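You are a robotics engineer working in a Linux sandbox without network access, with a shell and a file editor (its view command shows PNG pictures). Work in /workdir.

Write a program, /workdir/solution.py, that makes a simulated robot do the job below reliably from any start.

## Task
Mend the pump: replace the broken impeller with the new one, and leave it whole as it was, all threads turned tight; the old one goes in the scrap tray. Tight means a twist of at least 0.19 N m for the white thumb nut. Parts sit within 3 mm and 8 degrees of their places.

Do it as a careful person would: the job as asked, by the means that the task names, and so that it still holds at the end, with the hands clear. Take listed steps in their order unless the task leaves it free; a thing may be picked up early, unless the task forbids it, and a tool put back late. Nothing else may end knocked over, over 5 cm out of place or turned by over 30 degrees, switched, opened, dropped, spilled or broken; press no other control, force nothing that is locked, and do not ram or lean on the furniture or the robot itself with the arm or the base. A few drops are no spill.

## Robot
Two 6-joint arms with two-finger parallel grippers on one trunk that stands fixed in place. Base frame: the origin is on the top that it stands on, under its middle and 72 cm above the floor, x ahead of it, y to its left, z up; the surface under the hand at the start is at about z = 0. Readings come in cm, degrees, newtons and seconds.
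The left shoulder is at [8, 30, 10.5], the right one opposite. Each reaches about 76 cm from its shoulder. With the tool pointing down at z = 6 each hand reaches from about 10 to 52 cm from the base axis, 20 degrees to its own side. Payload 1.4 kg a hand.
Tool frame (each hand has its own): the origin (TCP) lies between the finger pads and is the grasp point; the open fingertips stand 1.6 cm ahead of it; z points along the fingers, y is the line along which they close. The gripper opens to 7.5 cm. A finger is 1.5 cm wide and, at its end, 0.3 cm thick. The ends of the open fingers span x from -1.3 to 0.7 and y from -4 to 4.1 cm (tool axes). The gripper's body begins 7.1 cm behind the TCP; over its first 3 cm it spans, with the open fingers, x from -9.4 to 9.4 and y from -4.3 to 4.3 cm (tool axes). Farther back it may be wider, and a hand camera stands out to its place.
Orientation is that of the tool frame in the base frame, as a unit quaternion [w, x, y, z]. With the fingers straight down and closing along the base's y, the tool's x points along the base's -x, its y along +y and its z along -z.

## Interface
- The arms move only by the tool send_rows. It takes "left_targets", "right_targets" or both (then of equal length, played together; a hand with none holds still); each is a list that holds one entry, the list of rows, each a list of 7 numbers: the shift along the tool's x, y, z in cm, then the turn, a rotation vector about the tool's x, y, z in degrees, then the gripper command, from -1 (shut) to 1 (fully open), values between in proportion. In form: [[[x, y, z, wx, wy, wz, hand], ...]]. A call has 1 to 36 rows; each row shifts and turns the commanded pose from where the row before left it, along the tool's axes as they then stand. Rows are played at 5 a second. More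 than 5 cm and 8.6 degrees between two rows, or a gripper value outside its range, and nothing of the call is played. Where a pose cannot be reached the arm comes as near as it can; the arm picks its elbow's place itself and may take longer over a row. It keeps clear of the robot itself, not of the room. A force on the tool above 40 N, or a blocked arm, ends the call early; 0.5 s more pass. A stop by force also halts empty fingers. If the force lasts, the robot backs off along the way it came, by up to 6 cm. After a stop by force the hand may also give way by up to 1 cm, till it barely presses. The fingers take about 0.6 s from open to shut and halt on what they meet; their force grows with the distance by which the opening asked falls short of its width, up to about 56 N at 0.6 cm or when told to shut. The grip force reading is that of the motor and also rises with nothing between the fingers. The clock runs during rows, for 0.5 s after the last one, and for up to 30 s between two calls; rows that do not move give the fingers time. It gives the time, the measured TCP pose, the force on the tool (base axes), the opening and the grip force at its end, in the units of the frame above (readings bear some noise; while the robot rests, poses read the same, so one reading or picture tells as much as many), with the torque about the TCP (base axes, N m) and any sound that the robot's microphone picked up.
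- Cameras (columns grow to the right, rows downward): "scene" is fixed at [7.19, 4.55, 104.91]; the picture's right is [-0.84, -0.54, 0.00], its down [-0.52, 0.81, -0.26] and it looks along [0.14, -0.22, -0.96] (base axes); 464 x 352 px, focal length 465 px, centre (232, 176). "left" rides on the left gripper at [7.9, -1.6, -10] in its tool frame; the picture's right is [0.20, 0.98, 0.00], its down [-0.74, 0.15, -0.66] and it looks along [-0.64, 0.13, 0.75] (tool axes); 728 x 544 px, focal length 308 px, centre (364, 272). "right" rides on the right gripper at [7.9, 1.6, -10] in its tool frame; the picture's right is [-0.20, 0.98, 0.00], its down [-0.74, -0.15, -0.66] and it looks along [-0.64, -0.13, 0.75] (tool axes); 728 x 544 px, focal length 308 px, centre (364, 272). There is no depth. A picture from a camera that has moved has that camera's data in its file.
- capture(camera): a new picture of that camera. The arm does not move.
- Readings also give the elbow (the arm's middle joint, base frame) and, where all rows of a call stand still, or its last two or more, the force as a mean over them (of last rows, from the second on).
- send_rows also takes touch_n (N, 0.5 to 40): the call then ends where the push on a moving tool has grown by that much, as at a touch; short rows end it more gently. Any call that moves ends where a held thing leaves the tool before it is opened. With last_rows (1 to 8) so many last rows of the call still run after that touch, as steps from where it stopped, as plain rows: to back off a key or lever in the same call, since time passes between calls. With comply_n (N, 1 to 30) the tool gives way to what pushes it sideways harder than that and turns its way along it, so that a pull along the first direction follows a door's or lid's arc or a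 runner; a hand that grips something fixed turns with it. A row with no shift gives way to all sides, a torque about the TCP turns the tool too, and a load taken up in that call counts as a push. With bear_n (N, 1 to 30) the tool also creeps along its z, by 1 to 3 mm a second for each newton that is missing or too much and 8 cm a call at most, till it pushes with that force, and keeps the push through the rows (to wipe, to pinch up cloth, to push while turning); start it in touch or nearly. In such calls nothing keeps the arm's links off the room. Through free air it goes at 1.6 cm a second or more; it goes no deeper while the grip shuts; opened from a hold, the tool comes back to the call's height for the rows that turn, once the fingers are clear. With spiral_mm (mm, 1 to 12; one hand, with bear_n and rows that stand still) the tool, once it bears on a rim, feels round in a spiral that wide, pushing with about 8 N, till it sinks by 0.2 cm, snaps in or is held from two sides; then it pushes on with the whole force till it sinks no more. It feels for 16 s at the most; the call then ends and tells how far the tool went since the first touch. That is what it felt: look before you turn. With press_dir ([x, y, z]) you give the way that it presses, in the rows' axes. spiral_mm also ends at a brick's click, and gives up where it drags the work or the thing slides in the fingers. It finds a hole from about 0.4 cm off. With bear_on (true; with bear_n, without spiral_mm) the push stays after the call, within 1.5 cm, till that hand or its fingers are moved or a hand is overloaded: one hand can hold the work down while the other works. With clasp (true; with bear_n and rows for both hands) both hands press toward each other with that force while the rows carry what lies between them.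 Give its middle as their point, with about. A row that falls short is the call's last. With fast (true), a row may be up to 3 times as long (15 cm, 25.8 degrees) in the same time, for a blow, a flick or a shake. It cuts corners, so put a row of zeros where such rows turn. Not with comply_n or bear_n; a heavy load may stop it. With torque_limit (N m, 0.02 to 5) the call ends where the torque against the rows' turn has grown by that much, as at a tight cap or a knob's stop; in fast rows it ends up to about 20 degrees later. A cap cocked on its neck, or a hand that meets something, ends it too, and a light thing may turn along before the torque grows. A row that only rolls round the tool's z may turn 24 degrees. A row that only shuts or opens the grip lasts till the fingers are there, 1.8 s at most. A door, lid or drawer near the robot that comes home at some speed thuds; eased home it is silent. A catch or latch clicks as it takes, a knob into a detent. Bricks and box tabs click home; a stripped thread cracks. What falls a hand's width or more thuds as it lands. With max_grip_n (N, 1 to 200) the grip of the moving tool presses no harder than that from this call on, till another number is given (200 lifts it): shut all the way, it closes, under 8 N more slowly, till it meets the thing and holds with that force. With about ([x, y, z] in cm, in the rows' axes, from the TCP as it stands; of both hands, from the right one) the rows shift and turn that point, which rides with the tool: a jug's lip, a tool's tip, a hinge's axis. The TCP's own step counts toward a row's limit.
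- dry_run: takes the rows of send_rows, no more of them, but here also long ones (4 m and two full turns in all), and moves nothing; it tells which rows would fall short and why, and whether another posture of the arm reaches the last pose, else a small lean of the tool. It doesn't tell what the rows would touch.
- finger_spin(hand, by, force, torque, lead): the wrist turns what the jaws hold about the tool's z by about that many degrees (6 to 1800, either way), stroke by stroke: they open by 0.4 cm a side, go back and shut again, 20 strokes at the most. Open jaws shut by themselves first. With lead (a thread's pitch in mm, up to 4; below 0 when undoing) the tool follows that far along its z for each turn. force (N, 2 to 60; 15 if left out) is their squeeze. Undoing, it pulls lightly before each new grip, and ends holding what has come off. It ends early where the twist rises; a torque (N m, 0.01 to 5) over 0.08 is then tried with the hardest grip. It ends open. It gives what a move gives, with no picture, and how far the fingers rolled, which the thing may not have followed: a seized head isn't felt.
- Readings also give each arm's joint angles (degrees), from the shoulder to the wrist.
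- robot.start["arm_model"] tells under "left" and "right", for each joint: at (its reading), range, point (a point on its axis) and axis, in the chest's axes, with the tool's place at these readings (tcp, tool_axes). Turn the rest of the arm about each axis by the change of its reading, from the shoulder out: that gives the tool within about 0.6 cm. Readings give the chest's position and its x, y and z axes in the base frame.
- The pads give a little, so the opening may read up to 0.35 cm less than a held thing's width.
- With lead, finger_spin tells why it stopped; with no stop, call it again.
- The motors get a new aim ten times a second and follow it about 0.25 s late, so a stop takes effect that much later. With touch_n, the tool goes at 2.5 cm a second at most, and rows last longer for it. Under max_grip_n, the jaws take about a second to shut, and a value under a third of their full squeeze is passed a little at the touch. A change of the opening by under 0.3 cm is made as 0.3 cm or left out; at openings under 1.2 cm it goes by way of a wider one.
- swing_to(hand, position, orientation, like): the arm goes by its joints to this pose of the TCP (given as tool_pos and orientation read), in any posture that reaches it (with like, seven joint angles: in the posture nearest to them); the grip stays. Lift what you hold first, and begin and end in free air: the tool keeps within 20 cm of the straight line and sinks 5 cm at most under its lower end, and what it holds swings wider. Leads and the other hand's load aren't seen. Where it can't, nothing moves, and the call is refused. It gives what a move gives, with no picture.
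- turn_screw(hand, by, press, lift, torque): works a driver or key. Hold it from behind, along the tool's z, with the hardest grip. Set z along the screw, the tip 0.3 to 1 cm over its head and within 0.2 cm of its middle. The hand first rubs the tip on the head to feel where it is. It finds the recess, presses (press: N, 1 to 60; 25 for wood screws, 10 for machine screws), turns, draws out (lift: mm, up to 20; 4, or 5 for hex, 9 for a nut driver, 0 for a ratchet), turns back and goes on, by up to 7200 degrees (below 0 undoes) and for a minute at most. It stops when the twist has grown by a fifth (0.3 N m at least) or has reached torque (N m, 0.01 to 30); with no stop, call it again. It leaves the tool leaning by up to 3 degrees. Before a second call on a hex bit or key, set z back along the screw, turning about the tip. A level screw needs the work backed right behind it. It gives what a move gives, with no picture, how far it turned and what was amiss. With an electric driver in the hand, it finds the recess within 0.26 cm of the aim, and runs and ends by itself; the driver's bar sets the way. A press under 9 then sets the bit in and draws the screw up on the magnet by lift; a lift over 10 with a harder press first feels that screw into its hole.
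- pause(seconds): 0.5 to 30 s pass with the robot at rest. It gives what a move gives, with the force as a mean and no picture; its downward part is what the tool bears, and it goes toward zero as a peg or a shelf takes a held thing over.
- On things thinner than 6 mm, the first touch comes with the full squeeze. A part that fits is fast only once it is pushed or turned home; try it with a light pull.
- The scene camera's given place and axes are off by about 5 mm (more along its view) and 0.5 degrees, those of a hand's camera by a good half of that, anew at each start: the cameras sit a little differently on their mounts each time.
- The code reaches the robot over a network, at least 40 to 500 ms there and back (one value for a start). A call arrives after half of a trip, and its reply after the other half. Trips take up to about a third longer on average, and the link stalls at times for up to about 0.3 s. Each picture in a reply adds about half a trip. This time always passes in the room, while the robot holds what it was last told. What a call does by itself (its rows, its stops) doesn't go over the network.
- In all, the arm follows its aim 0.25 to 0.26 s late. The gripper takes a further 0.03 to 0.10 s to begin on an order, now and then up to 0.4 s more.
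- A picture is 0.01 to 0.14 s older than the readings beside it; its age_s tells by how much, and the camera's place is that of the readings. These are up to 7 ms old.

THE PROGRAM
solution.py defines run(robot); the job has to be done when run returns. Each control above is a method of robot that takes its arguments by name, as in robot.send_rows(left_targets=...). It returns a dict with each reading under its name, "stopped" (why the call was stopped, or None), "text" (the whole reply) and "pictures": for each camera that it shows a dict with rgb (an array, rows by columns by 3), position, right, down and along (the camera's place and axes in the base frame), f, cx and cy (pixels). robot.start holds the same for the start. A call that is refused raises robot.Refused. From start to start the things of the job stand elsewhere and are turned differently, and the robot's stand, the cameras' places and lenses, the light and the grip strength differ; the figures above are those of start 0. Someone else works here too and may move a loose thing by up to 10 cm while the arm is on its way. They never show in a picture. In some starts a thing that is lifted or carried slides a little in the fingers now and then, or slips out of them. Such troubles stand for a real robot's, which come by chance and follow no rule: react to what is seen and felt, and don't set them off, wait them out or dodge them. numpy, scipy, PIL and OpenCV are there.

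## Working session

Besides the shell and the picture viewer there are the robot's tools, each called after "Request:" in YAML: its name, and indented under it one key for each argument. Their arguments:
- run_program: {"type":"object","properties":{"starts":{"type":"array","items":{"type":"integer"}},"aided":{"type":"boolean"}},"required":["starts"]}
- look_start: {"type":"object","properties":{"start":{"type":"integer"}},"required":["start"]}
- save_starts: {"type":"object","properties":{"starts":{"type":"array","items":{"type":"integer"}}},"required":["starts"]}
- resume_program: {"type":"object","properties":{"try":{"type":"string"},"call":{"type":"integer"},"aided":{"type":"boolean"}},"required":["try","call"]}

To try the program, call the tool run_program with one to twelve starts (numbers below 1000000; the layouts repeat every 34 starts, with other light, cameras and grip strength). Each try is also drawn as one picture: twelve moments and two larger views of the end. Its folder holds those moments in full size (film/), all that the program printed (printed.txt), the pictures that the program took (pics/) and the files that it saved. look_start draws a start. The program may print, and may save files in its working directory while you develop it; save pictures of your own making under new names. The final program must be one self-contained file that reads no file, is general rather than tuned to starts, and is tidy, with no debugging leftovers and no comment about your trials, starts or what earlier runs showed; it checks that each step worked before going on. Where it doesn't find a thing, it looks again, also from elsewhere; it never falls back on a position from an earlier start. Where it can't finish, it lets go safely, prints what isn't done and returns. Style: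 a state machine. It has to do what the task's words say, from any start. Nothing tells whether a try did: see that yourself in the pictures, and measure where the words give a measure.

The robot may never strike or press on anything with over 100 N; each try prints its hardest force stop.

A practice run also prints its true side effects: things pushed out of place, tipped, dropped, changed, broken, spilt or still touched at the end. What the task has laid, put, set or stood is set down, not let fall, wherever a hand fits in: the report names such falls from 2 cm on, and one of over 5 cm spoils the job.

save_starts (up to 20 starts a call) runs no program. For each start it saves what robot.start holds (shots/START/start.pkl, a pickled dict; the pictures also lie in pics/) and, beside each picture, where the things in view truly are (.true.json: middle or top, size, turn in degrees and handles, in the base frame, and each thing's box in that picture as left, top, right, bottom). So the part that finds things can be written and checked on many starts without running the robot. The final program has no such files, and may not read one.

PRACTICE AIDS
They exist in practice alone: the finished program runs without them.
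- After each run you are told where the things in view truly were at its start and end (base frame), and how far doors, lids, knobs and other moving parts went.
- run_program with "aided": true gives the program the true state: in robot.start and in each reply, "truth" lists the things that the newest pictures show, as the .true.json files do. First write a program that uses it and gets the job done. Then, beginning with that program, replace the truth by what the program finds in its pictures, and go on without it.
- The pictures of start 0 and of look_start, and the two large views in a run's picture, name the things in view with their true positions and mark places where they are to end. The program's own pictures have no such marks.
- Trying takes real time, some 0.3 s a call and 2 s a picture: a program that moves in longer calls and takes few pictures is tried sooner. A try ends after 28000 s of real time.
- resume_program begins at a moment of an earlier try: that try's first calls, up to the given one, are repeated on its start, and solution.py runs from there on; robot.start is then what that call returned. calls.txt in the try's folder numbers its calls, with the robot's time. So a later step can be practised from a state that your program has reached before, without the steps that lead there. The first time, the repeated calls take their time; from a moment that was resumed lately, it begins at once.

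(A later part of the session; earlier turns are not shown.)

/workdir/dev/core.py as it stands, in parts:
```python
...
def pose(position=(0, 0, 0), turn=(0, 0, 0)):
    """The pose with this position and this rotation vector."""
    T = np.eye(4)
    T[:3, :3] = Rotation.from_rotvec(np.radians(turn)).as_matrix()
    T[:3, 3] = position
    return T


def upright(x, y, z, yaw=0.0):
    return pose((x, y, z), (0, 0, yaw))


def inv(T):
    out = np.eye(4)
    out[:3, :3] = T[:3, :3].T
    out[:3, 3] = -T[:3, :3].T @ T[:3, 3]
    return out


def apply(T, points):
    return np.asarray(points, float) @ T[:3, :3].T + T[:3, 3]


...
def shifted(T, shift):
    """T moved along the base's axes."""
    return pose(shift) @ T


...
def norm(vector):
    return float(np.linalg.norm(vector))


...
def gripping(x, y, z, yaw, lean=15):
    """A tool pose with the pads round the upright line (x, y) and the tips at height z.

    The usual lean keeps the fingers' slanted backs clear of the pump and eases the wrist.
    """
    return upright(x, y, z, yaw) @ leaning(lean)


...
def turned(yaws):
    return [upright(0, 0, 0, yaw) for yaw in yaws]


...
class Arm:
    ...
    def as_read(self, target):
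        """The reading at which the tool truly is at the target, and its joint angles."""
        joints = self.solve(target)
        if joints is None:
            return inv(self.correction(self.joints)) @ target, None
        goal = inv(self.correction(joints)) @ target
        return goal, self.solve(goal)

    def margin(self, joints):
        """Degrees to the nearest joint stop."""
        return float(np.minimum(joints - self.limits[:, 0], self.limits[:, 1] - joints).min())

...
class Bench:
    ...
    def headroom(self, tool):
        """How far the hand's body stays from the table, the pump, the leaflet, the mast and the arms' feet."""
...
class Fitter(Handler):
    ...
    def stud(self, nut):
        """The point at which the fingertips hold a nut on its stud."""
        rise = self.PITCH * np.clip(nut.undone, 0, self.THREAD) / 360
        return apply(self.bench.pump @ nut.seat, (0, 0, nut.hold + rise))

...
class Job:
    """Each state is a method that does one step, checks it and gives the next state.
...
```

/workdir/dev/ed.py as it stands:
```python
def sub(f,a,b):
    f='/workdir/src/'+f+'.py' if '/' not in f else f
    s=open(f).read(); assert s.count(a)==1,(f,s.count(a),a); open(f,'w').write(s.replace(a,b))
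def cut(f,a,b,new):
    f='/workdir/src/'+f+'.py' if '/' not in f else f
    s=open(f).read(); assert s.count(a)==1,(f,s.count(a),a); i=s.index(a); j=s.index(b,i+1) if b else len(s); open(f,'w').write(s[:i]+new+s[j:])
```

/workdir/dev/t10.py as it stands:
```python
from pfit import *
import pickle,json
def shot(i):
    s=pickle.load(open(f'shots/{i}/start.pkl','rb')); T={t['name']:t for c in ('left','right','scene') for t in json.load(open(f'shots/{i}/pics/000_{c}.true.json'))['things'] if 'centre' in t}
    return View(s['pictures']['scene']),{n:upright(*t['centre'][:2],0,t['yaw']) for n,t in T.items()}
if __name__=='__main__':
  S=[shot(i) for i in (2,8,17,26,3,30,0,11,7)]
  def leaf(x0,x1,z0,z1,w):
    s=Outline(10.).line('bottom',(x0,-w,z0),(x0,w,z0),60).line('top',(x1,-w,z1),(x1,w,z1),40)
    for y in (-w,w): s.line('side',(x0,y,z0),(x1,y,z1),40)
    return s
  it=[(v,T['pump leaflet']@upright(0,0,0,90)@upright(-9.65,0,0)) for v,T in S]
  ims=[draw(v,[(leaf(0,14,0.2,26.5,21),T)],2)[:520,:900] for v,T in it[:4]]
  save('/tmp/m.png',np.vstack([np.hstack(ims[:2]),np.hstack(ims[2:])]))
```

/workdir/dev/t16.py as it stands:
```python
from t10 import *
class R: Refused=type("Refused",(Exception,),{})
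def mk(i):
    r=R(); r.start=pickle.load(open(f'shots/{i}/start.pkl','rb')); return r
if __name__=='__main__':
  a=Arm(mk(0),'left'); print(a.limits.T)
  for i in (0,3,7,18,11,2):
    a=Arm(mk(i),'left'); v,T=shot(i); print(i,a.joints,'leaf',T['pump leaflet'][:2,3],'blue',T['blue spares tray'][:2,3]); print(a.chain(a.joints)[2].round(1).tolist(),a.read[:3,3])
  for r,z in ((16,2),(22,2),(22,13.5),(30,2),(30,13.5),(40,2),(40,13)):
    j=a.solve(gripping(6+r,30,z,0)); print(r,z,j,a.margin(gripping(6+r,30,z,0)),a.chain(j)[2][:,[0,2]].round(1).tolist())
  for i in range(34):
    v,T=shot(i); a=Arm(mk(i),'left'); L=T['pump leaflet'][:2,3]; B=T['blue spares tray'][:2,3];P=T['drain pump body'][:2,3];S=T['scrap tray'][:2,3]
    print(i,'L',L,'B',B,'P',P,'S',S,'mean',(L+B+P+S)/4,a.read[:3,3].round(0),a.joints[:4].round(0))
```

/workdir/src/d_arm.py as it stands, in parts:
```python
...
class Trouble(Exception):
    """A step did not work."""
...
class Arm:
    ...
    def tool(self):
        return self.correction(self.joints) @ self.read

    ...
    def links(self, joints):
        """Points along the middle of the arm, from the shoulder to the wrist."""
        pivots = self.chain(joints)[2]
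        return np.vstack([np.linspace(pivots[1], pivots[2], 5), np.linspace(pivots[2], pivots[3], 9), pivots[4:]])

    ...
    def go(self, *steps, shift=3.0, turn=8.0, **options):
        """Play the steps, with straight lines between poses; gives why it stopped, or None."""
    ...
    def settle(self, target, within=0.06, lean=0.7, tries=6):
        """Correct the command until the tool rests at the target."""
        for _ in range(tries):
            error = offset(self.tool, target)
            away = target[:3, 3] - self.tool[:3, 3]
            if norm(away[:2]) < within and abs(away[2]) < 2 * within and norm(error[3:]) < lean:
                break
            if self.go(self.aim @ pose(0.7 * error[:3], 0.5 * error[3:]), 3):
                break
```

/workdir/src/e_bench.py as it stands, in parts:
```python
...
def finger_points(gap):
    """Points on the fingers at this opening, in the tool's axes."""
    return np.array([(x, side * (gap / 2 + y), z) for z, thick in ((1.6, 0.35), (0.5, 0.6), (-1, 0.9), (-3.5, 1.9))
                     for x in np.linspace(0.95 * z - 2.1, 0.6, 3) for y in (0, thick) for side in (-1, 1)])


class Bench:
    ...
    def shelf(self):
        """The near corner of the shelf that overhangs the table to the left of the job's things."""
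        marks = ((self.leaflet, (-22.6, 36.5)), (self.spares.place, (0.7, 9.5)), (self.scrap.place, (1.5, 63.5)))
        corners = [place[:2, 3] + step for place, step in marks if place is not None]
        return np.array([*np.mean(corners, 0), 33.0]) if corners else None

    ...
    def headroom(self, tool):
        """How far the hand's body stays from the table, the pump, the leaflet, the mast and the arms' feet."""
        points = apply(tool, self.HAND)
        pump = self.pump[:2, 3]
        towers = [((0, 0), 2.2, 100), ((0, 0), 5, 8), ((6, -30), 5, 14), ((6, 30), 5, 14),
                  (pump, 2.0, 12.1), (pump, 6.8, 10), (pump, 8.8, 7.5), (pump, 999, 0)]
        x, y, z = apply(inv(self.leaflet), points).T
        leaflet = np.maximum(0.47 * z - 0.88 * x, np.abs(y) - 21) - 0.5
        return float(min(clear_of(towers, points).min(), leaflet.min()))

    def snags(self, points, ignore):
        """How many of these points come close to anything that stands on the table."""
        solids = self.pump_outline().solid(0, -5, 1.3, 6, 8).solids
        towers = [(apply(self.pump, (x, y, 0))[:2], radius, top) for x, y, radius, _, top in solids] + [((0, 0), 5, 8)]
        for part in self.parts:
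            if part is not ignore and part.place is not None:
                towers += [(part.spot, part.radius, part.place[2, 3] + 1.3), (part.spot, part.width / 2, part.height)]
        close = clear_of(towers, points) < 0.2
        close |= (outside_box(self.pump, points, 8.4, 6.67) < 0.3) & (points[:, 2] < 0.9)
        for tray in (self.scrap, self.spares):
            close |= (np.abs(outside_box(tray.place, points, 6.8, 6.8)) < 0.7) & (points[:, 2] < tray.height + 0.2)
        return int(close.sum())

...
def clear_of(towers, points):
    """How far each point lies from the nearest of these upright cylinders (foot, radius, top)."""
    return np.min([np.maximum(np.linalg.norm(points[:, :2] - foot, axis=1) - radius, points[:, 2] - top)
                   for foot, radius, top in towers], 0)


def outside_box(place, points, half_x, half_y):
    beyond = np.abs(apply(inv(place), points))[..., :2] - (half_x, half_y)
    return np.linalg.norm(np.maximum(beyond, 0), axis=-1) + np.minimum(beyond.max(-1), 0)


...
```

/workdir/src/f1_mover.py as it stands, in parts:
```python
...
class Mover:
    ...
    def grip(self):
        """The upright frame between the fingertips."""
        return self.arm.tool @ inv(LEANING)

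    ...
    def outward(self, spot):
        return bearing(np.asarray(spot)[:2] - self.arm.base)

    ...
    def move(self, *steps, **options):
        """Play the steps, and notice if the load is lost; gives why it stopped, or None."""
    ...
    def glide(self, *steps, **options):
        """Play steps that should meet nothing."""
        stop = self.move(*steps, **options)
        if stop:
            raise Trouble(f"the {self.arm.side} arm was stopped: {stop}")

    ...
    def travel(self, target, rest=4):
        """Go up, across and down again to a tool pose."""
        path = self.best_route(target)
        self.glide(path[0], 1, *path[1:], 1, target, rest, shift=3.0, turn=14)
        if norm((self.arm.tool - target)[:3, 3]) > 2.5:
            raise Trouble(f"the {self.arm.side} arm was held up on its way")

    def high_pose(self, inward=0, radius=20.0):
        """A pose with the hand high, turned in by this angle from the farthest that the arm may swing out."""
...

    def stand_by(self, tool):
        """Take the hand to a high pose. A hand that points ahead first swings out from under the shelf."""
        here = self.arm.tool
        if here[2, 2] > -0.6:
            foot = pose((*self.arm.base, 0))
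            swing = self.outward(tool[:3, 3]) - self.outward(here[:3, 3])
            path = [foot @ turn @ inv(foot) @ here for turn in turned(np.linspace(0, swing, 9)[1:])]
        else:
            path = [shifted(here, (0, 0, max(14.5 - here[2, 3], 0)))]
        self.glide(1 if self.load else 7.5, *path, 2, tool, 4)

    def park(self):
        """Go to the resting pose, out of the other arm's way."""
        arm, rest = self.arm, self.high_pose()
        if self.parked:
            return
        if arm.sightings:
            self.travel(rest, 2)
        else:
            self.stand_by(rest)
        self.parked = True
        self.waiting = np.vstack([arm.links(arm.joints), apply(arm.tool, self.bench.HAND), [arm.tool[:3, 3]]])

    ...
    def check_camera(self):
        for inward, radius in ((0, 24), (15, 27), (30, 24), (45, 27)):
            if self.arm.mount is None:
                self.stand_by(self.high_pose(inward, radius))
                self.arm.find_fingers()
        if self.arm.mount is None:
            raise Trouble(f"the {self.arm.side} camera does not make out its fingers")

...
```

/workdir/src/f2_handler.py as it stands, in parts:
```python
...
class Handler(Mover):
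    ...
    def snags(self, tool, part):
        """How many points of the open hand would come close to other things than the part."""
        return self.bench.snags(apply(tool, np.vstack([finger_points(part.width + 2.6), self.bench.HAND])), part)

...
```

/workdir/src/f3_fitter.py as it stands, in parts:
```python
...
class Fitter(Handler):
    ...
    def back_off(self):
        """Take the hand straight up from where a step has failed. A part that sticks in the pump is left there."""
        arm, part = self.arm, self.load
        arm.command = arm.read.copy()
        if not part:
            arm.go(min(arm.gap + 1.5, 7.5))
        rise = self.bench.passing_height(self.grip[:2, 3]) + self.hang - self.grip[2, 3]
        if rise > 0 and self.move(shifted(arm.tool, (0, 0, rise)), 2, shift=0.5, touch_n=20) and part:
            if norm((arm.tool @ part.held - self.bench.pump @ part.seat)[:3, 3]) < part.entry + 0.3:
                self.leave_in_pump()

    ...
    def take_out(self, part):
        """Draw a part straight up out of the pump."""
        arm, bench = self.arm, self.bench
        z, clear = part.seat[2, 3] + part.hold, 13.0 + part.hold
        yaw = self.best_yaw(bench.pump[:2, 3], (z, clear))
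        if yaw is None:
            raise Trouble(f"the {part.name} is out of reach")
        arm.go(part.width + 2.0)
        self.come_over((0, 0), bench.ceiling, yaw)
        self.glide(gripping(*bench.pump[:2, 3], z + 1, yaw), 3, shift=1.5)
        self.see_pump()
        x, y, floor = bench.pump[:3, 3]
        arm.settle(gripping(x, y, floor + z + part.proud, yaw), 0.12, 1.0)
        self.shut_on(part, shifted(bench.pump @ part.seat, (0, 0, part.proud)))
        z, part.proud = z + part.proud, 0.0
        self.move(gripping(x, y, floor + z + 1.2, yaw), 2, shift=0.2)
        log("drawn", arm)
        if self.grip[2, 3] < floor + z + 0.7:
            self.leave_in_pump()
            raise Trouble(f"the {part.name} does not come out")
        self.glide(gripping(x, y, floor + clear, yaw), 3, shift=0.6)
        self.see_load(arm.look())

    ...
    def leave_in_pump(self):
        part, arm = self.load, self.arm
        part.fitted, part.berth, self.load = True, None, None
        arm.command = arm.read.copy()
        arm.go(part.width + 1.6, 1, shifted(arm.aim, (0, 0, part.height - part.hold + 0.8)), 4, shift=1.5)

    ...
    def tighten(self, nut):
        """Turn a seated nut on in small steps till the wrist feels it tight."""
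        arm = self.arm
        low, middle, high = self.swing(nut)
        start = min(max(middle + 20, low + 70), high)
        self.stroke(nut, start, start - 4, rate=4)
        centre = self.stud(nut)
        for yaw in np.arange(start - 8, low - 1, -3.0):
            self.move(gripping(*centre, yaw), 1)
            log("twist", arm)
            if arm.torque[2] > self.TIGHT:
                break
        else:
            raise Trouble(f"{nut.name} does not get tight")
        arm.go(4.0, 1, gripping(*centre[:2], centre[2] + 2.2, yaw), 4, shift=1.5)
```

```bash
cd /workdir; cat > dev/calls.py <<'E'
import pickle,sys,numpy as np
np.set_printoptions(suppress=True,precision=1,linewidth=220)
def load(d):
    f=open(d+'/calls.pk','rb'); out=[]
    while True:
        try: out.append(pickle.load(f))
        except EOFError: return out
if __name__=='__main__':
    d,a,b=sys.argv[1],int(sys.argv[2]),int(sys.argv[3])
    for n,name,k,o,p in load(d):
        if a<=n<=b and name=='send_rows':
            s='right' if 'right_targets' in k else 'left'
            ex={x:v for x,v in o.items() if not x.startswith(('clock','left_','right_','chest','text','truth','pictures','stopped'))}
            print(n,o['clock'],s[0],len(k[s+'_targets'][0]),{x:v for x,v in k.items() if 'targets' not in x},o[s+'_tool_pos'],np.array(o[s+'_joint angles'])[[0,1,3,4,5,6]],o[s+'_force'],o[s+'_finger_gap'],(o['stopped'] or '')[:60],str(ex)[:200] if ex else '')
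E
python3 dev/calls.py runs/019_start7 186 200; python3 dev/calls.py runs/019_start7 226 232; python3 dev/calls.py runs/019_start7 248 262;  python3 dev/calls.py runs/019_start7 305 330; python3 - <<'E'
import pickle
s=pickle.load(open('/workdir/shots/7/start.pkl','rb'))
print(s['arm_model']['right'])
E
```

```text
186 584.0 r 1 {} [25.16, -38.18, 6.68] [-23.8 -19.8 133.7  48.8  89.1   0.2] [1.3, -1.3, -0.9] 4.98  {"right joints allow a turn about the tool's z of": [130.0, -130.0]}
187 590.6 r 27 {'fast': True} [14.83, -8.29, 5.32] [ 67.6 -12.5 131.6  43.9  89.7   0.1] [-1.3, 0.3, 0.8] 4.98  {"right joints allow a turn about the tool's z of": [130.0, -120.0]}
189 596.8 r 16 {'fast': True} [15.24, -8.46, 5.34] [ 66.8 -11.3 130.4  47.5  80.4 -39.5] [-0.3, -1.1, 0.9] 4.98  {"right joints allow a turn about the tool's z of": [170.0, -80.0]}
190 600.1 r 12 {} [14.74, -7.68, 2.61] [ 81.5  31.5 100.4  76.5 102.9 -22.3] [0.5, 0.2, 1.7] 4.98  {"right joints allow a turn about the tool's z of": [100.0, -10.0]}
191 601.8 r 4 {} [14.58, -7.77, 2.19] [ 81.8  31.8 101.1  75.7 102.9 -22.1] [0.0, 0.0, 0.7] 4.98  {"right joints allow a turn about the tool's z of": [90.0, 0.0]}
192 603.6 r 3 {} [14.54, -7.76, 2.18] [ 82.   31.9 101.1  75.7 103.1 -22. ] [1.0, -0.4, 2.2] 2.38  {"right joints allow a turn about the tool's z of": [90.0, -10.0]}
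193 605.3 r 4 {} [14.65, -7.54, 4.26] [ 81.9  29.9  98.8  79.6 103.1 -22.1] [-0.2, 1.1, -1.1] 2.38  {"right joints allow a turn about the tool's z of": [140.0, -100.0]}
194 609.2 r 14 {'fast': True} [15.17, -8.26, 5.37] [ 66.8 -11.9 131.   44.2  89.4  -0.7] [-0.6, 0.1, 1.0] 2.38  {"right joints allow a turn about the tool's z of": [130.0, -120.0]}
195 611.3 r 9 {} [14.96, -8.73, 5.06] [ 67.  -38.6 154.5  21.9  89.8  -0.1] [-0.2, 1.3, 1.1] 2.38  {'right hand out of reach, approached as far as the arm can': "row 6 (row 6: the arm would meet the robot's body; short by 0.6 cm and 0.0 degrees)", "right joints allow a turn about the tool's z of": 
196 615.8 r 18 {'touch_n': 20} [14.91, -8.68, 12.83] [ 67.2 -40.5 137.9  39.6  89.6  -0.5] [1.0, -1.3, -3.0] 2.38  {"right joints allow a turn about the tool's z of": [130.0, -130.0]}
197 619.0 r 11 {'fast': True} [14.66, -8.22, 4.85] [ 67.7 -12.5 132.8  42.3  89.   -0.5] [-0.3, -0.6, 1.8] 2.38  {"right joints allow a turn about the tool's z of": [130.0, -120.0]}
199 624.2 r 22 {'touch_n': 6} [14.85, -8.23, 2.98] [ 67.2 -10.6 135.8  37.6  89.   -0.5] [-1.7, -2.6, 2.4] 2.38 stopped in row 16 (right hand): the force on the tool change {"right joints allow a turn about the tool's z of": [130.0, -120.0]}
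200 627.0 r 8 {} [14.99, -8.16, 5.24] [ 67.  -12.7 132.   42.9  89.   -0.6] [0.4, 0.2, -2.3] 3.96  {"right joints allow a turn about the tool's z of": [130.0, -120.0]}
226 703.0 r 4 {} [39.31, -41.86, 4.53] [-32.6  13.2 112.   45.   47.9 -78.1] [-0.1, -0.4, -2.3] 1.52  {"right joints allow a turn about the tool's z of": [210.0, -30.0]}
227 705.6 r 8 {'fast': True} [39.35, -41.53, 5.67] [-19.7  15.8 101.   56.1  74.8 -69.6] [-2.7, 0.6, 0.5] 1.52  {"right joints allow a turn about the tool's z of": [200.0, -40.0]}
228 708.7 r 11 {} [39.76, -40.9, 3.72] [ -1.7  42.1  78.6  78.6 114.5 -48.4] [-1.6, 0.0, 1.2] 1.52  {"right joints allow a turn about the tool's z of": [170.0, -70.0]}
229 712.8 r 19 {'touch_n': 6} [39.87, -40.96, 2.15] [ -1.7  43.4  80.2  75.6 114.9 -48.3] [-4.4, 0.4, 0.1] 1.52 stopped in row 16 (right hand): the force on the tool change {"right joints allow a turn about the tool's z of": [170.0, -70.0], 'the right forearm leant on something, up to 6 N': ''}
230 716.0 r 8 {} [39.91, -40.95, 4.21] [ -1.6  42.1  77.6  79.6 114.9 -48.2] [0.5, -0.1, -1.2] 3.23  {"right joints allow a turn about the tool's z of": [170.0, -70.0]}
231 717.4 r 1 {} [39.93, -40.99, 4.33] [ -1.7  42.2  77.2  79.9 114.9 -48.2] [0.0, 0.4, -1.1] 4.22  {"right joints allow a turn about the tool's z of": [170.0, -70.0]}
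232 718.5 r 1 {} [39.93, -40.99, 4.33] [ -1.7  42.2  77.2  79.9 114.9 -48.2] [-0.2, 0.7, -1.9] 4.22  {"right joints allow a turn about the tool's z of": [170.0, -70.0]}
248 755.7 r 31 {'fast': True} [36.13, 1.5, 5.53] [46.  32.7 77.4 56.6 98.9 39.1] [0.2, -0.4, 1.8] 5.02  {"right joints allow a turn about the tool's z of": [80.0, -60.0]}
250 762.4 r 22 {'fast': True} [36.89, 1.07, 5.81] [ 45.   36.3  70.6  69.   75.  -80. ] [-3.7, -2.6, -0.5] 5.02  {"right joints allow a turn about the tool's z of": [200.0, -30.0]}
251 764.0 r 11 {} [36.79, 1.6, 5.58] [ 50.   38.8  67.7  70.4  86.7 -76.1] [0.5, 1.5, 1.5] 5.02  {'right hand out of reach, approached as far as the arm can': 'row 3 (row 3: the arm would meet the other arm; short by 0.2 cm and 8.0 degrees)', "right joints allow a turn about the tool's z of": [20
252 765.4 r 1 {} [36.83, 1.56, 5.58] [ 50.1  38.8  67.7  70.4  87.  -75.9] [-0.6, -0.7, -0.3] 6.53  {"right joints allow a turn about the tool's z of": [200.0, -40.0]}
253 767.0 r 13 {'touch_n': 20} [36.83, 1.49, 6.38] [ 50.   38.8  66.   72.3  87.  -75.9] [-1.1, -3.6, -0.9] 6.53  {'right hand out of reach, approached as far as the arm can': 'row 3 (row 3: the arm would meet the other arm; short by 0.4 cm and 0.0 degrees)', "right joints allow a turn about the tool's z of": [0.
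254 768.3 r 1 {} [36.81, 1.51, 6.53] [ 50.1  38.9  65.4  72.8  87.2 -75.9] [-3.5, -5.1, -1.1] 4.22  {"right joints allow a turn about the tool's z of": [0.0, -40.0]}
255 775.4 r 29 {'fast': True} [38.71, -41.45, 6.09] [-19.4  12.  105.5  45.9  89.6  -0.5] [0.7, 0.8, 2.0] 4.22  {"right joints allow a turn about the tool's z of": [120.0, -120.0]}
257 782.9 r 15 {'fast': True} [39.07, -41.19, 6.22] [-18.9  15.5 100.   60.  104.2  79.8] [-0.8, -0.1, 2.3] 4.22  {"right joints allow a turn about the tool's z of": [30.0, -210.0]}
258 786.5 r 13 {} [38.88, -42.51, 3.13] [-40.4  39.9  87.1  72.3  58.2  53.7] [0.4, -0.2, 1.9] 4.22  {"right joints allow a turn about the tool's z of": [60.0, -180.0]}
259 788.2 r 4 {} [39.1, -42.38, 2.34] [-40.1  41.1  87.2  71.3  57.7  53.5] [-2.0, 0.7, 1.7] 4.22  {"right joints allow a turn about the tool's z of": [60.0, -180.0]}
260 790.0 r 4 {} [39.23, -42.27, 2.1] [-39.9  41.7  87.   71.1  57.4  53.2] [-2.6, 2.6, 0.5] 4.22  {"right joints allow a turn about the tool's z of": [60.0, -180.0]}
261 791.7 r 4 {} [39.35, -42.29, 2.04] [-39.8  42.   86.6  71.1  57.4  53.3] [-0.1, 0.0, 1.3] 4.22  {"right joints allow a turn about the tool's z of": [60.0, -180.0]}
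262 793.6 r 3 {} [39.44, -42.3, 2.07] [-39.8  42.   86.4  71.1  57.3  53.1] [-3.5, 2.4, 0.7] 1.55  {"right joints allow a turn about the tool's z of": [60.0, -180.0]}
305 912.9 r 9 {'fast': True} [38.63, -40.83, 5.38] [-18.5  11.4 107.9  43.6  89.6  -0.1] [-0.7, 0.3, 0.9] 4.19  {"right joints allow a turn about the tool's z of": [120.0, -120.0]}
307 919.8 r 17 {'fast': True} [39.31, -40.31, 5.4] [-17.4  17.8  98.9  65.8 103.8 107.3] [-1.9, 0.8, -0.5] 4.19  {"right joints allow a turn about the tool's z of": [10.0, -230.0]}
309 924.5 r 13 {} [38.91, -41.27, 3.3] [-42.7  24.7 112.5  47.7  50.2  80.3] [-1.9, -2.0, 8.5] 4.19  {"right joints allow a turn about the tool's z of": [30.0, -210.0]}
310 926.2 r 4 {} [39.04, -41.3, 3.28] [-43.1  25.6 112.5  47.4  48.4  80.3] [-2.4, -0.6, 13.7] 4.19  {"right joints allow a turn about the tool's z of": [30.0, -210.0]}
311 927.9 r 4 {} [39.04, -41.33, 3.24] [-43.2  25.9 112.5  47.4  47.9  80.3] [-2.5, -0.4, 18.5] 4.19  {"right joints allow a turn about the tool's z of": [30.0, -210.0]}
312 929.7 r 4 {} [38.96, -41.32, 3.2] [-43.3  25.7 112.9  47.   47.9  80.3] [-0.5, -2.5, 22.2] 4.19  {"right joints allow a turn about the tool's z of": [30.0, -210.0]}
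313 931.4 r 4 {} [38.94, -41.39, 3.13] [-43.4  25.8 112.9  47.   47.9  80.2] [-0.6, 0.2, 25.9] 4.19  {"right joints allow a turn about the tool's z of": [40.0, -210.0]}
314 933.2 r 4 {} [38.99, -41.37, 3.07] [-43.3  26.2 112.6  47.3  48.   80.2] [-1.1, 0.8, 27.9] 4.19  {"right joints allow a turn about the tool's z of": [40.0, -200.0]}
315 934.9 r 4 {} [38.98, -41.39, 2.99] [-43.3  26.3 112.4  47.4  48.1  80.2] [-2.1, 2.0, 29.7] 4.19  {"right joints allow a turn about the tool's z of": [40.0, -200.0]}
316 936.9 r 3 {} [38.59, -41.23, 2.58] [-43.3  26.4 112.9  46.6  48.9  75.8] [-4.6, 2.7, 21.5] 0.0  {"right joints allow a turn about the tool's z of": [40.0, -200.0]}
317 938.2 r 1 {} [40.14, -42.65, 2.2] [-43.1  26.4 112.9  39.8  49.6  77.6] [5.3, 4.3, 16.9] 1.55  {"right joints allow a turn about the tool's z of": [40.0, -200.0]}
318 941.9 r 14 {'touch_n': 20} [40.12, -44.51, 3.89] [-41.2  20.6 109.6  43.5  62.2  78.6] [0.7, -2.1, -2.1] 1.58  {"right joints allow a turn about the tool's z of": [30.0, -210.0]}
319 944.4 r 1 {} [40.11, -44.46, 3.96] [-41.1  20.6 109.3  44.   62.4  78.7] [1.3, -2.1, -0.7] 7.49  {"right joints allow a turn about the tool's z of": [30.0, -210.0]}
320 952.0 r 36 {'fast': True} [27.8, -9.56, 6.54] [ 57.6  22.9  96.3  82.4 130.3 100.6] [-0.5, 1.6, 2.3] 7.52 stopped in row 31 (right hand): the arm was blocked; the com {'right hand out of reach, approached as far as the arm can': 'row 30 (row 30: the arm would meet the other arm; short by 1.6 cm and 3.0 degrees)', "right joints allow a turn about the tool's z of": [
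321 953.1 r 1 {} [27.92, -9.63, 6.56] [ 57.5  22.9  96.3  82.4 130.7 100.6] [0.1, -1.4, 3.3] 7.52  {"right joints allow a turn about the tool's z of": [10.0, -20.0], 'stops so far': 1}
322 955.6 r 18 {'touch_n': 20} [27.93, -9.46, 9.42] [ 57.4  20.9  92.   87.4 130.1 100.3] [0.3, -0.7, -1.9] 7.49  {'right hand out of reach, approached as far as the arm can': 'row 8 (row 8: joint 4 at its end (1 is at the shoulder); short by 0.4 cm and 0.0 degrees)', "right joints allow a turn about the tool's z
324 961.1 r 20 {} [27.88, -9.53, 9.64] [ 57.4  20.7  91.8  87.8 130.1 100.3] [1.0, -0.2, -2.7] 7.49  {'right hand out of reach, approached as far as the arm can': 'row 2 (row 2: joint 4 at its end (1 is at the shoulder); short by 2.3 cm and 0.0 degrees)', "right joints allow a turn about the tool's z
325 962.2 r 1 {} [27.88, -9.69, 9.84] [ 57.2  20.   92.1  87.8 130.1 100.2] [0.4, 2.8, 0.9] 7.49  {"right joints allow a turn about the tool's z of": [10.0, -30.0], 'stops so far': 1}
326 963.6 r 12 {'touch_n': 20} [28.01, -9.69, 10.01] [ 57.   19.8  91.9  87.8 130.1 100. ] [-1.0, 0.4, -1.8] 7.49  {'right hand out of reach, approached as far as the arm can': 'row 2 (row 2: joint 4 at its end (1 is at the shoulder); short by 0.6 cm and 0.0 degrees)', "right joints allow a turn about the tool's z
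{'at': [0.3, 24.79, 0.0, 72.88, 81.87, 89.54, 0.69], 'range': [[-148.0, 173.0], [-88.0, 118.0], [0.0, 0.0], [2.0, 175.0], [-88.0, 88.0], [2.0, 178.0], [-118.0, 118.0]], 'point': [[6.0, -30.0, -4.09], [8.0, -29.99, 0.0], [8.0, -29.99, 0.0], [19.07, -29.93, 23.97], [44.15, -29.8, 26.65], [48.16, -29.78, 19.28], [44.24, -29.77, 15.72]], 'axis': [[0.0, 0.0, 1.0], [-0.0052, 1.0, 0.0], [0.0, 0.0, 0.0], [-0.0052, 1.0, 0.0], [-0.0052, 1.0, 0.0], [-1.0, -0.0052, -0.0079], [0.0079, 0.0081, -0.9999]], 'slides': [False, False, False, False, False, False, False], 'tcp': [39.94, -29.64, 2.58], 'tool_axes': [[-0.9999, 0.0069, -0.0078], [0.0068, 0.9999, 0.0081], [0.0079, 0.0081, -0.9999]]}
```

```bash
cd /workdir; cat dev/ed.py; python3 - <<'E'
import sys; sys.path.insert(0,'dev')
from ed import *
sub('src/f3_fitter.py',"""        arm.command = arm.read.copy()
        if not part:""","""        if not part:""")
sub('src/f3_fitter.py',"""        arm.command = arm.read.copy()
        arm.go(part.width + 1.6, 1, shifted(arm.aim, (0, 0, part.height - part.hold + 0.8)), 4, shift=1.5)""",
"""        arm.go(part.width + 1.6, 1, shifted(arm.aim, (0, 0, part.height - part.hold + 0.8)), 4, shift=1.5)""")
sub('src/f3_fitter.py',"""        if self.grip[2, 3] < floor + z + 0.7:
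            self.leave_in_pump()""","""        if self.grip[2, 3] < floor + z + 0.7:
            self.move(arm.tool)
            self.leave_in_pump()""")
sub('src/d_arm.py',"""            if self.go(self.aim @ pose(0.7 * error[:3], 0.5 * error[3:]), 3):
                break""","""            aim = self.aim @ pose(0.7 * error[:3], 0.5 * error[3:])
            if norm((aim - self.tool)[:3, 3]) > 2.2 or self.go(aim, 3):
                raise Trouble(f"the {self.side} hand is held up")""")
sub('src/e_bench.py',"((6, -30), 5, 14), ((6, 30), 5, 14),","((6, -30), 7.5, 14), ((6, 30), 7.5, 14),")
sub('src/f2_handler.py','''        return self.bench.snags(apply(tool, np.vstack([finger_points(part.width + 2.6), self.bench.HAND])), part)''',
'''        fingers, hand = apply(tool, finger_points(part.width + 2.6)), apply(tool, self.bench.HAND)
        return self.bench.snags(fingers, part, 0.2) + self.bench.snags(hand, part, 1.5)''')
sub('src/e_bench.py','''    def snags(self, points, ignore):
        """How many of these points come close to anything that stands on the table."""''','''    def snags(self, points, ignore, gap):
        """How many of these points come nearer than gap to anything that stands on the table."""''')
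sub('src/e_bench.py','''        close = clear_of(towers, points) < 0.2
        close |= (outside_box(self.pump, points, 8.4, 6.67) < 0.3) & (points[:, 2] < 0.9)
        for tray in (self.scrap, self.spares):
            close |= (np.abs(outside_box(tray.place, points, 6.8, 6.8)) < 0.7) & (points[:, 2] < tray.height + 0.2)''',
'''        close = clear_of(towers, points) < gap
        close |= (outside_box(self.pump, points, 8.4, 6.67) < gap) & (points[:, 2] < 0.75 + gap)
        for tray in (self.scrap, self.spares):
            close |= (np.abs(outside_box(tray.place, points, 6.8, 6.8)) < 0.5 + gap) & (points[:, 2] < tray.height + gap)''')
cut('src/f1_mover.py','''    def stand_by(self, tool):''','''    def park(self):''','''    def stand_by(self, tool):
        """Take the hand to a high pose. A hand that points ahead first swings out from under the shelf."""
        here = self.arm.tool
        if self.arm.sightings:
            self.travel(tool)
        elif here[2, 2] > -0.6:
            foot = pose((*self.arm.base, 0))
            swing = self.outward(tool[:3, 3]) - self.outward(here[:3, 3])
            self.glide(*(foot @ turn @ inv(foot) @ here for turn in turned(np.linspace(0, swing, 9)[1:])), 2, tool, 4)
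        else:
            self.glide(shifted(here, (0, 0, max(14.5 - here[2, 3], 0))), 2, tool, 4)

''')
sub('src/f1_mover.py','''        arm, rest = self.arm, self.high_pose()
        if self.parked:
            return
        if arm.sightings:
            self.travel(rest, 2)
        else:
            self.stand_by(rest)
        self.parked = True
        self.waiting = np.vstack([arm.links(arm.joints), apply(arm.tool, self.bench.HAND), [arm.tool[:3, 3]]])''','''        arm = self.arm
        if not self.parked:
            self.stand_by(self.high_pose())
            self.parked = True
            self.waiting = np.vstack([arm.links(arm.joints), apply(arm.tool, self.bench.HAND), [arm.tool[:3, 3]]])''')
sub('src/f1_mover.py','''                self.stand_by(self.high_pose(inward, radius))
''','''                self.arm.go(7.5)
                self.stand_by(self.high_pose(inward, radius))
''')
E
sed -n '/def stand_by/,/def loaded/p' src/f1_mover.py; cat dev/t17.py; ./build.sh xa; time python3 dev/t17.py 2>&1 | tail -40 | cut -c1-200
```

```text
def sub(f,a,b):
    f='/workdir/src/'+f+'.py' if '/' not in f else f
    s=open(f).read(); assert s.count(a)==1,(f,s.count(a),a); open(f,'w').write(s.replace(a,b))
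def cut(f,a,b,new):
    f='/workdir/src/'+f+'.py' if '/' not in f else f
    s=open(f).read(); assert s.count(a)==1,(f,s.count(a),a); i=s.index(a); j=s.index(b,i+1) if b else len(s); open(f,'w').write(s[:i]+new+s[j:])
    def stand_by(self, tool):
        """Take the hand to a high pose. A hand that points ahead first swings out from under the shelf."""
        here = self.arm.tool
        if self.arm.sightings:
            self.travel(tool)
        elif here[2, 2] > -0.6:
            foot = pose((*self.arm.base, 0))
            swing = self.outward(tool[:3, 3]) - self.outward(here[:3, 3])
            self.glide(*(foot @ turn @ inv(foot) @ here for turn in turned(np.linspace(0, swing, 9)[1:])), 2, tool, 4)
        else:
            self.glide(shifted(here, (0, 0, max(14.5 - here[2, 3], 0))), 2, tool, 4)

    def park(self):
        """Go to the resting pose, out of the other arm's way."""
        arm = self.arm
        if not self.parked:
            self.stand_by(self.high_pose())
            self.parked = True
            self.waiting = np.vstack([arm.links(arm.joints), apply(arm.tool, self.bench.HAND), [arm.tool[:3, 3]]])

    # ---- looking

    def check_camera(self):
        for inward, radius in ((0, 24), (15, 27), (30, 24), (45, 27)):
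            if self.arm.mount is None:
                self.arm.go(7.5)
                self.stand_by(self.high_pose(inward, radius))
                self.arm.find_fingers()
        if self.arm.mount is None:
            raise Trouble(f"the {self.arm.side} camera does not make out its fingers")

    def loaded(self, shape, view):
from t16 import *
import time
for i in range(34):
    r=mk(i); v,T=shot(i); J=Job(r); b=J.bench
    b.pump=T['drain pump body']; b.leaflet=T['pump leaflet']@upright(0,0,0,90)@upright(-9.65,0,0); b.spares.place=T['blue spares tray']; b.scrap.place=T['scrap tray']
    b.new.place=b.spares.place@pose((0,0,.4))
    for w in J.workers:
        rest=w.high_pose(); a=w.arm; j=a.solve(rest); w.waiting=np.vstack([a.links(j),apply(rest,b.HAND),[rest[:3,3]]])
    J.main,J.helper=sorted(J.workers,key=lambda w:norm(b.pump[:2,3]-w.arm.base)); m,h=J.main,J.helper
    t=time.time(); o=f"{i} {m.arm.side} shelf{b.shelf[:2].round(0)} az{J.workers[1].outward(J.workers[1].high_pose()[:3,3]):.0f}"
    try:
        if not m.reaches(b.new.spot,b.new):
            b.new.berth=m.free_spot(b.new,h); o+=f" relay{b.new.berth} hy{wrap(h.pick_yaw(b.new,False)-h.outward(b.new.place[:3,3])):.0f}"; b.new.place=upright(*b.new.berth,0)
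        if J.scrap_spot(m) is None: b.old.berth=m.free_spot(b.old,h); o+=f" oldrelay{b.old.berth} {J.scrap_spot(h)}"
        for p in (b.cover,*b.nuts,b.cap): p.berth=m.free_spot(p); o+=f" {p.berth}"
        o+=' swings '+str([int(round(m.swing(n)[2]-m.swing(n)[0])) for n in b.nuts])
    except Trouble as e: o+=' TROUBLE '+str(e)
    print(o,f'{time.time()-t:.1f}s')
0 right shelf[25. 24.] az-50 relay[13.5 -2.5] hy0 [ 37.5 -25. ] [33. -7.] [25.5  0.5] [ 39. -13.] [ 36. -37.] swings [190, 200, 200] 1.0s
1 right shelf[26. 33.] az-20 relay[16.5  8. ] hy-40 [ 36.  -17.5] [33.  -5.5] [30.  2.] [27.  8.] [ 36.  -29.5] swings [200, 150, 200] 0.8s
2 left shelf[25. 43.] az5 oldrelay[30.   0.5] [ 25.  -21.9] [31.5 14. ] [ 13.5 -13. ] [28.5 -8.5] [36. 26.] [39.   3.5] swings [180, 160, 120] 1.0s
3 right shelf[25. 33.] az-20 relay[13.5 -1. ] hy-40 [ 39.  -26.5] [ 39.  -14.5] [ 12. -10.] [18.  8.] [42. -7.] swings [200, 200, 200] 0.8s
4 right shelf[26. 22.] az-50 relay[12. -4.] hy0 [ 36. -25.] [33.  -2.5] [16.5  3.5] [ 40.5 -13. ] [39.  -5.5] swings [200, 180, 200] 1.0s
5 right shelf[26. 33.] az-20 relay[31.5 -1. ] hy-40 [ 36. -13.] [13.5  9.5] [ 37.5 -25. ] [31.5  8. ] [ 25.5 -17.5] swings [200, 140, 200] 0.9s
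6 right shelf[26. 32.] az-20 relay[33.  2.] hy-40 [ 36. -16.] [15.   9.5] [39. -4.] [ 36. -28.] [ 36.  -35.5] swings [200, 150, 200] 0.9s
7 right shelf[25. 23.] az-50 relay[18. -4.] hy0 [ 40.5 -29.5] [12.  2.] [ 12. -10.] [37.5  0.5] [ 40.5 -41.5] swings [200, 160, 200] 1.1s
8 left shelf[26. 53.] az20 [40.5 12.5] [24.  5.] [36. 29.] [16.5  6.5] [31.5  3.5] swings [180, 180, 180] 1.0s
9 right shelf[26. 32.] az-25 relay[36.   0.5] hy-40 [ 33.  -14.5] [ 37.5 -26.5] [31.5  9.5] [42.  -5.5] [ 39. -34.] swings [200, 200, 160] 1.2s
10 right shelf[25. 32.] az-25 relay[12.   0.5] hy-40 [36.   6.5] [ 34.5 -19. ] [19.5  5. ] [ 36.  -26.5] [40.5 -5.5] swings [200, 200, 200] 0.8s
11 right shelf[24. 22.] az-50 relay[12. -4.] hy0 [ 36.  -29.5] [ 37.5 -17.5] [ 39. -10.] [34.5 -1. ] [42.  -2.5] swings [200, 90, 200] 0.9s
12 right shelf[25. 22.] az-50 relay[21.  -5.5] hy0 [ 42. -43.] [ 37.5 -31. ] [ 27. -28.] [ 42. -25.] [15.   0.5] swings [200, 160, 200] 0.9s
13 right shelf[25. 23.] az-50 relay[12.  -2.5] hy0 [ 42.  -41.5] [ 36. -25.] [ 28.5 -26.5] [40.5 -4. ] [ 40.5 -16. ] swings [200, 80, 200] 0.8s
14 right shelf[25. 33.] az-20 relay[15.  5.] hy-40 [ 40.5 -19. ] [39.  -5.5] [ 36. -31.] [39.  2.] [33.  8.] swings [200, 200, 200] 1.2s
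15 right shelf[26. 22.] az-50 relay[16.5 -1. ] hy0 [ 39. -34.] [ 42. -22.] [ 15. -10.] [ 43.5 -14.5] [37.5 -1. ] swings [200, 170, 200] 1.2s
16 right shelf[25. 23.] az-50 relay[16.5 -7. ] hy0 [ 39. -43.] [ 37.5 -25. ] [12.   0.5] [ 31.5 -29.5] [ 25.5 -25. ] swings [200, 150, 200] 1.3s
17 left shelf[27. 53.] az20 [16.5  8. ] [37.5 33.5] [28.5  5. ] [43.5 30.5] [36.  2.] swings [180, 180, 180] 1.0s
18 right shelf[25. 28.] az-35 relay[18.   0.5] hy0 [ 39. -25.] [ 18. -10.] [ 25.5 -19. ] [12.  -5.5] [12.   6.5] swings [140, 200, 200] 0.7s
19 right shelf[25. 24.] az-45 relay[18. -1.] hy0 [ 37.5 -28. ] [28.5 -4. ] [ 39. -16.] [36.  -8.5] [12. -7.] swings [200, 200, 200] 0.9s
20 right shelf[24. 28.] az-35 relay[12.   6.5] hy-30 [ 34.5 -19. ] [37.5 -7. ] [34.5 -1. ] [ 36. -31.] [ 36.  -38.5] swings [200, 200, 200] 1.1s
21 right shelf[25. 23.] az-50 relay[34.5 -1. ] hy0 [ 36. -22.] [ 39. -10.] [ 37.5 -34. ] [ 27.  -29.5] [ 37.5 -41.5] swings [200, 70, 200] 1.1s
22 right shelf[25. 38.] az-5 relay[31.5  2. ] hy-40 [ 40.5 -29.5] [ 31.5 -11.5] [12. 11.] [36.  -5.5] [ 37.5 -16. ] swings [200, 140, 200] 0.8s
23 right shelf[26. 29.] az-30 relay[12.  2.] hy0 [34.5  2. ] [ 34.5 -17.5] [ 39.  -11.5] [ 37.5 -25. ] [ 42. -19.] swings [200, 200, 200] 0.9s
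24 right shelf[26. 33.] az-20 relay[18. -1.] hy-40 [ 42.  -32.5] [ 16.5 -10. ] [ 42.  -20.5] [30.  5.] [22.5  6.5] swings [200, 200, 200] 0.8s
25 right shelf[25. 23.] az-45 relay[13.5 -1. ] hy0 [ 36. -31.] [ 40.5 -17.5] [ 13.5 -10. ] [ 42. -10.] [37.5  0.5] swings [200, 190, 200] 0.8s
26 left shelf[21. 47.] az10 [33. 20.] [19.5  0.5] [27.  5.] [12.  -2.5] [33.  8.] swings [180, 180, 180] 1.1s
27 right shelf[26. 32.] az-20 relay[13.5  0.5] hy-40 [ 39.  -20.5] [19.5  6.5] [30.   6.5] [40.5 -2.5] [ 36.  -32.5] swings [200, 200, 200] 0.8s
28 right shelf[27. 34.] az-20 relay[12.  2.] hy-40 [ 39.  -17.5] [18.  8.] [42.  -5.5] [ 37.5 -29.5] [40.5  2. ] swings [200, 200, 200] 1.4s
29 right shelf[26. 33.] az-20 relay[34.5  0.5] hy-50 [ 37.5 -17.5] [12.  8.] [40.5 -5.5] [31.5  9.5] [ 42.  -29.5] swings [200, 200, 200] 1.1s
30 left shelf[25. 53.] az20 [15.   6.5] [37.5 30.5] [27.   3.5] [37.5 38. ] [34.5  2. ] swings [180, 180, 180] 1.0s
31 right shelf[26. 33.] az-20 relay[12. -1.] hy-40 [ 39.  -20.5] [40.5 -8.5] [ 12. -10.] [13.5  8. ] [42. -1.] swings [200, 200, 200] 0.9s
32 right shelf[26. 23.] az-45 relay[31.5 -2.5] hy0 [ 34.5 -20.5] [37.5 -8.5] [ 36.  -32.5] [40.5 -1. ] [36.  5.] swings [200, 60, 180] 1.0s
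33 right shelf[24. 24.] az-50 relay[27.  -2.5] hy0 [ 18.  -11.5] [ 37.5 -31. ] [ 39.  -38.5] [18.   0.5] [39. -1.] swings [180, 200, 200] 0.9s
real	0m33.997s
user	0m33.639s
sys	0m0.150s
```

```bash
cd /workdir; cat > dev/t23.py <<'E'
from t16 import *
for i in (11,13,21,32,2,5,18):
    r=mk(i); v,T=shot(i); J=Job(r); b=J.bench
    b.pump=T['drain pump body']; b.leaflet=T['pump leaflet']@upright(0,0,0,90)@upright(-9.65,0,0); b.spares.place=T['blue spares tray']; b.scrap.place=T['scrap tray']
    J.main,J.helper=sorted(J.workers,key=lambda w:norm(b.pump[:2,3]-w.arm.base)); m,h=J.main,J.helper
    for n in b.nuts:
        c=m.stud(n); o=m.outward(c); s=m.swing(n)
        if s[2]-s[0]>150: continue
        print(i,c,'r',round(norm(c[:2]-m.arm.base),1),np.array(s)-o)
        for roll in range(-100,101,20):
            t=gripping(*c[:2],8.7,o+roll); j=m.arm.as_read(t)[1]
            print('    ',roll,round(b.headroom(t),1),j, j is not None and round(m.arm.margin(j)))
E
python3 dev/t23.py | head -70
```

```text
2 [12.62 -2.59  8.8 ] r 33.3 [-90.   0.  30.]
     -100 3.5 [ 77.77  14.29  91.93  76.65  75.28 258.89] -141
     -80 2.5 [ 77.76  12.43  94.23  70.88  75.21 -80.43] 17
     -60 3.7 [ 77.85  10.71  96.44  65.38  76.97 -59.81] 23
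     -40 4.4 [ 78.02   9.35  98.25  60.89  80.33 -39.51] 27
     -20 4.4 [ 78.25   8.48  99.42  57.99  84.86 -19.62] 30
     0 4.4 [78.52  8.19 99.83 56.98 90.01  0.  ] 31
     20 3.5 [78.78  8.49 99.41 57.99 95.15 19.63] 30
     40 -0.1 [79.01  9.36 98.24 60.89 99.68 39.52] 27
     60 -1.2 [ 79.17  10.73  96.42  65.37 103.05  59.81] 23
     80 -1.1 [ 79.26  12.45  94.21  70.88 104.81  80.43] 17
     100 1.2 [  79.25   14.3    91.91   76.65  104.74 -258.9 ] -141
5 [14.6  -0.28  8.8 ] r 31.0 [-40.   0. 100.]
     -100 0.3 [ 74.67   9.23  98.09  75.55 104.73 101.17] 12
     -80 -1.4 [ 74.68   7.4  100.21  69.94 104.8   80.49] 18
     -60 -1.8 [ 74.58   5.71 102.23  64.59 103.04  59.86] 23
     -40 2.5 [ 74.4    4.36 103.9   60.23  99.68  39.55] 28
     -20 4.4 [ 74.16   3.5  104.99  57.4   95.15  19.65] 31
     0 4.4 [ 73.88   3.21 105.36  56.43  90.     0.01] 32
     20 4.4 [ 73.6    3.5  104.99  57.4   84.85 -19.64] 31
     40 4.4 [ 73.35   4.36 103.89  60.23  80.32 -39.54] 28
     60 4.4 [ 73.17   5.71 102.22  64.6   76.96 -59.84] 23
     80 4.4 [ 73.08   7.4  100.2   69.94  75.2  -80.47] 18
     100 4.4 [  73.09    9.23   98.08   75.55   75.27 -101.15] 12
```

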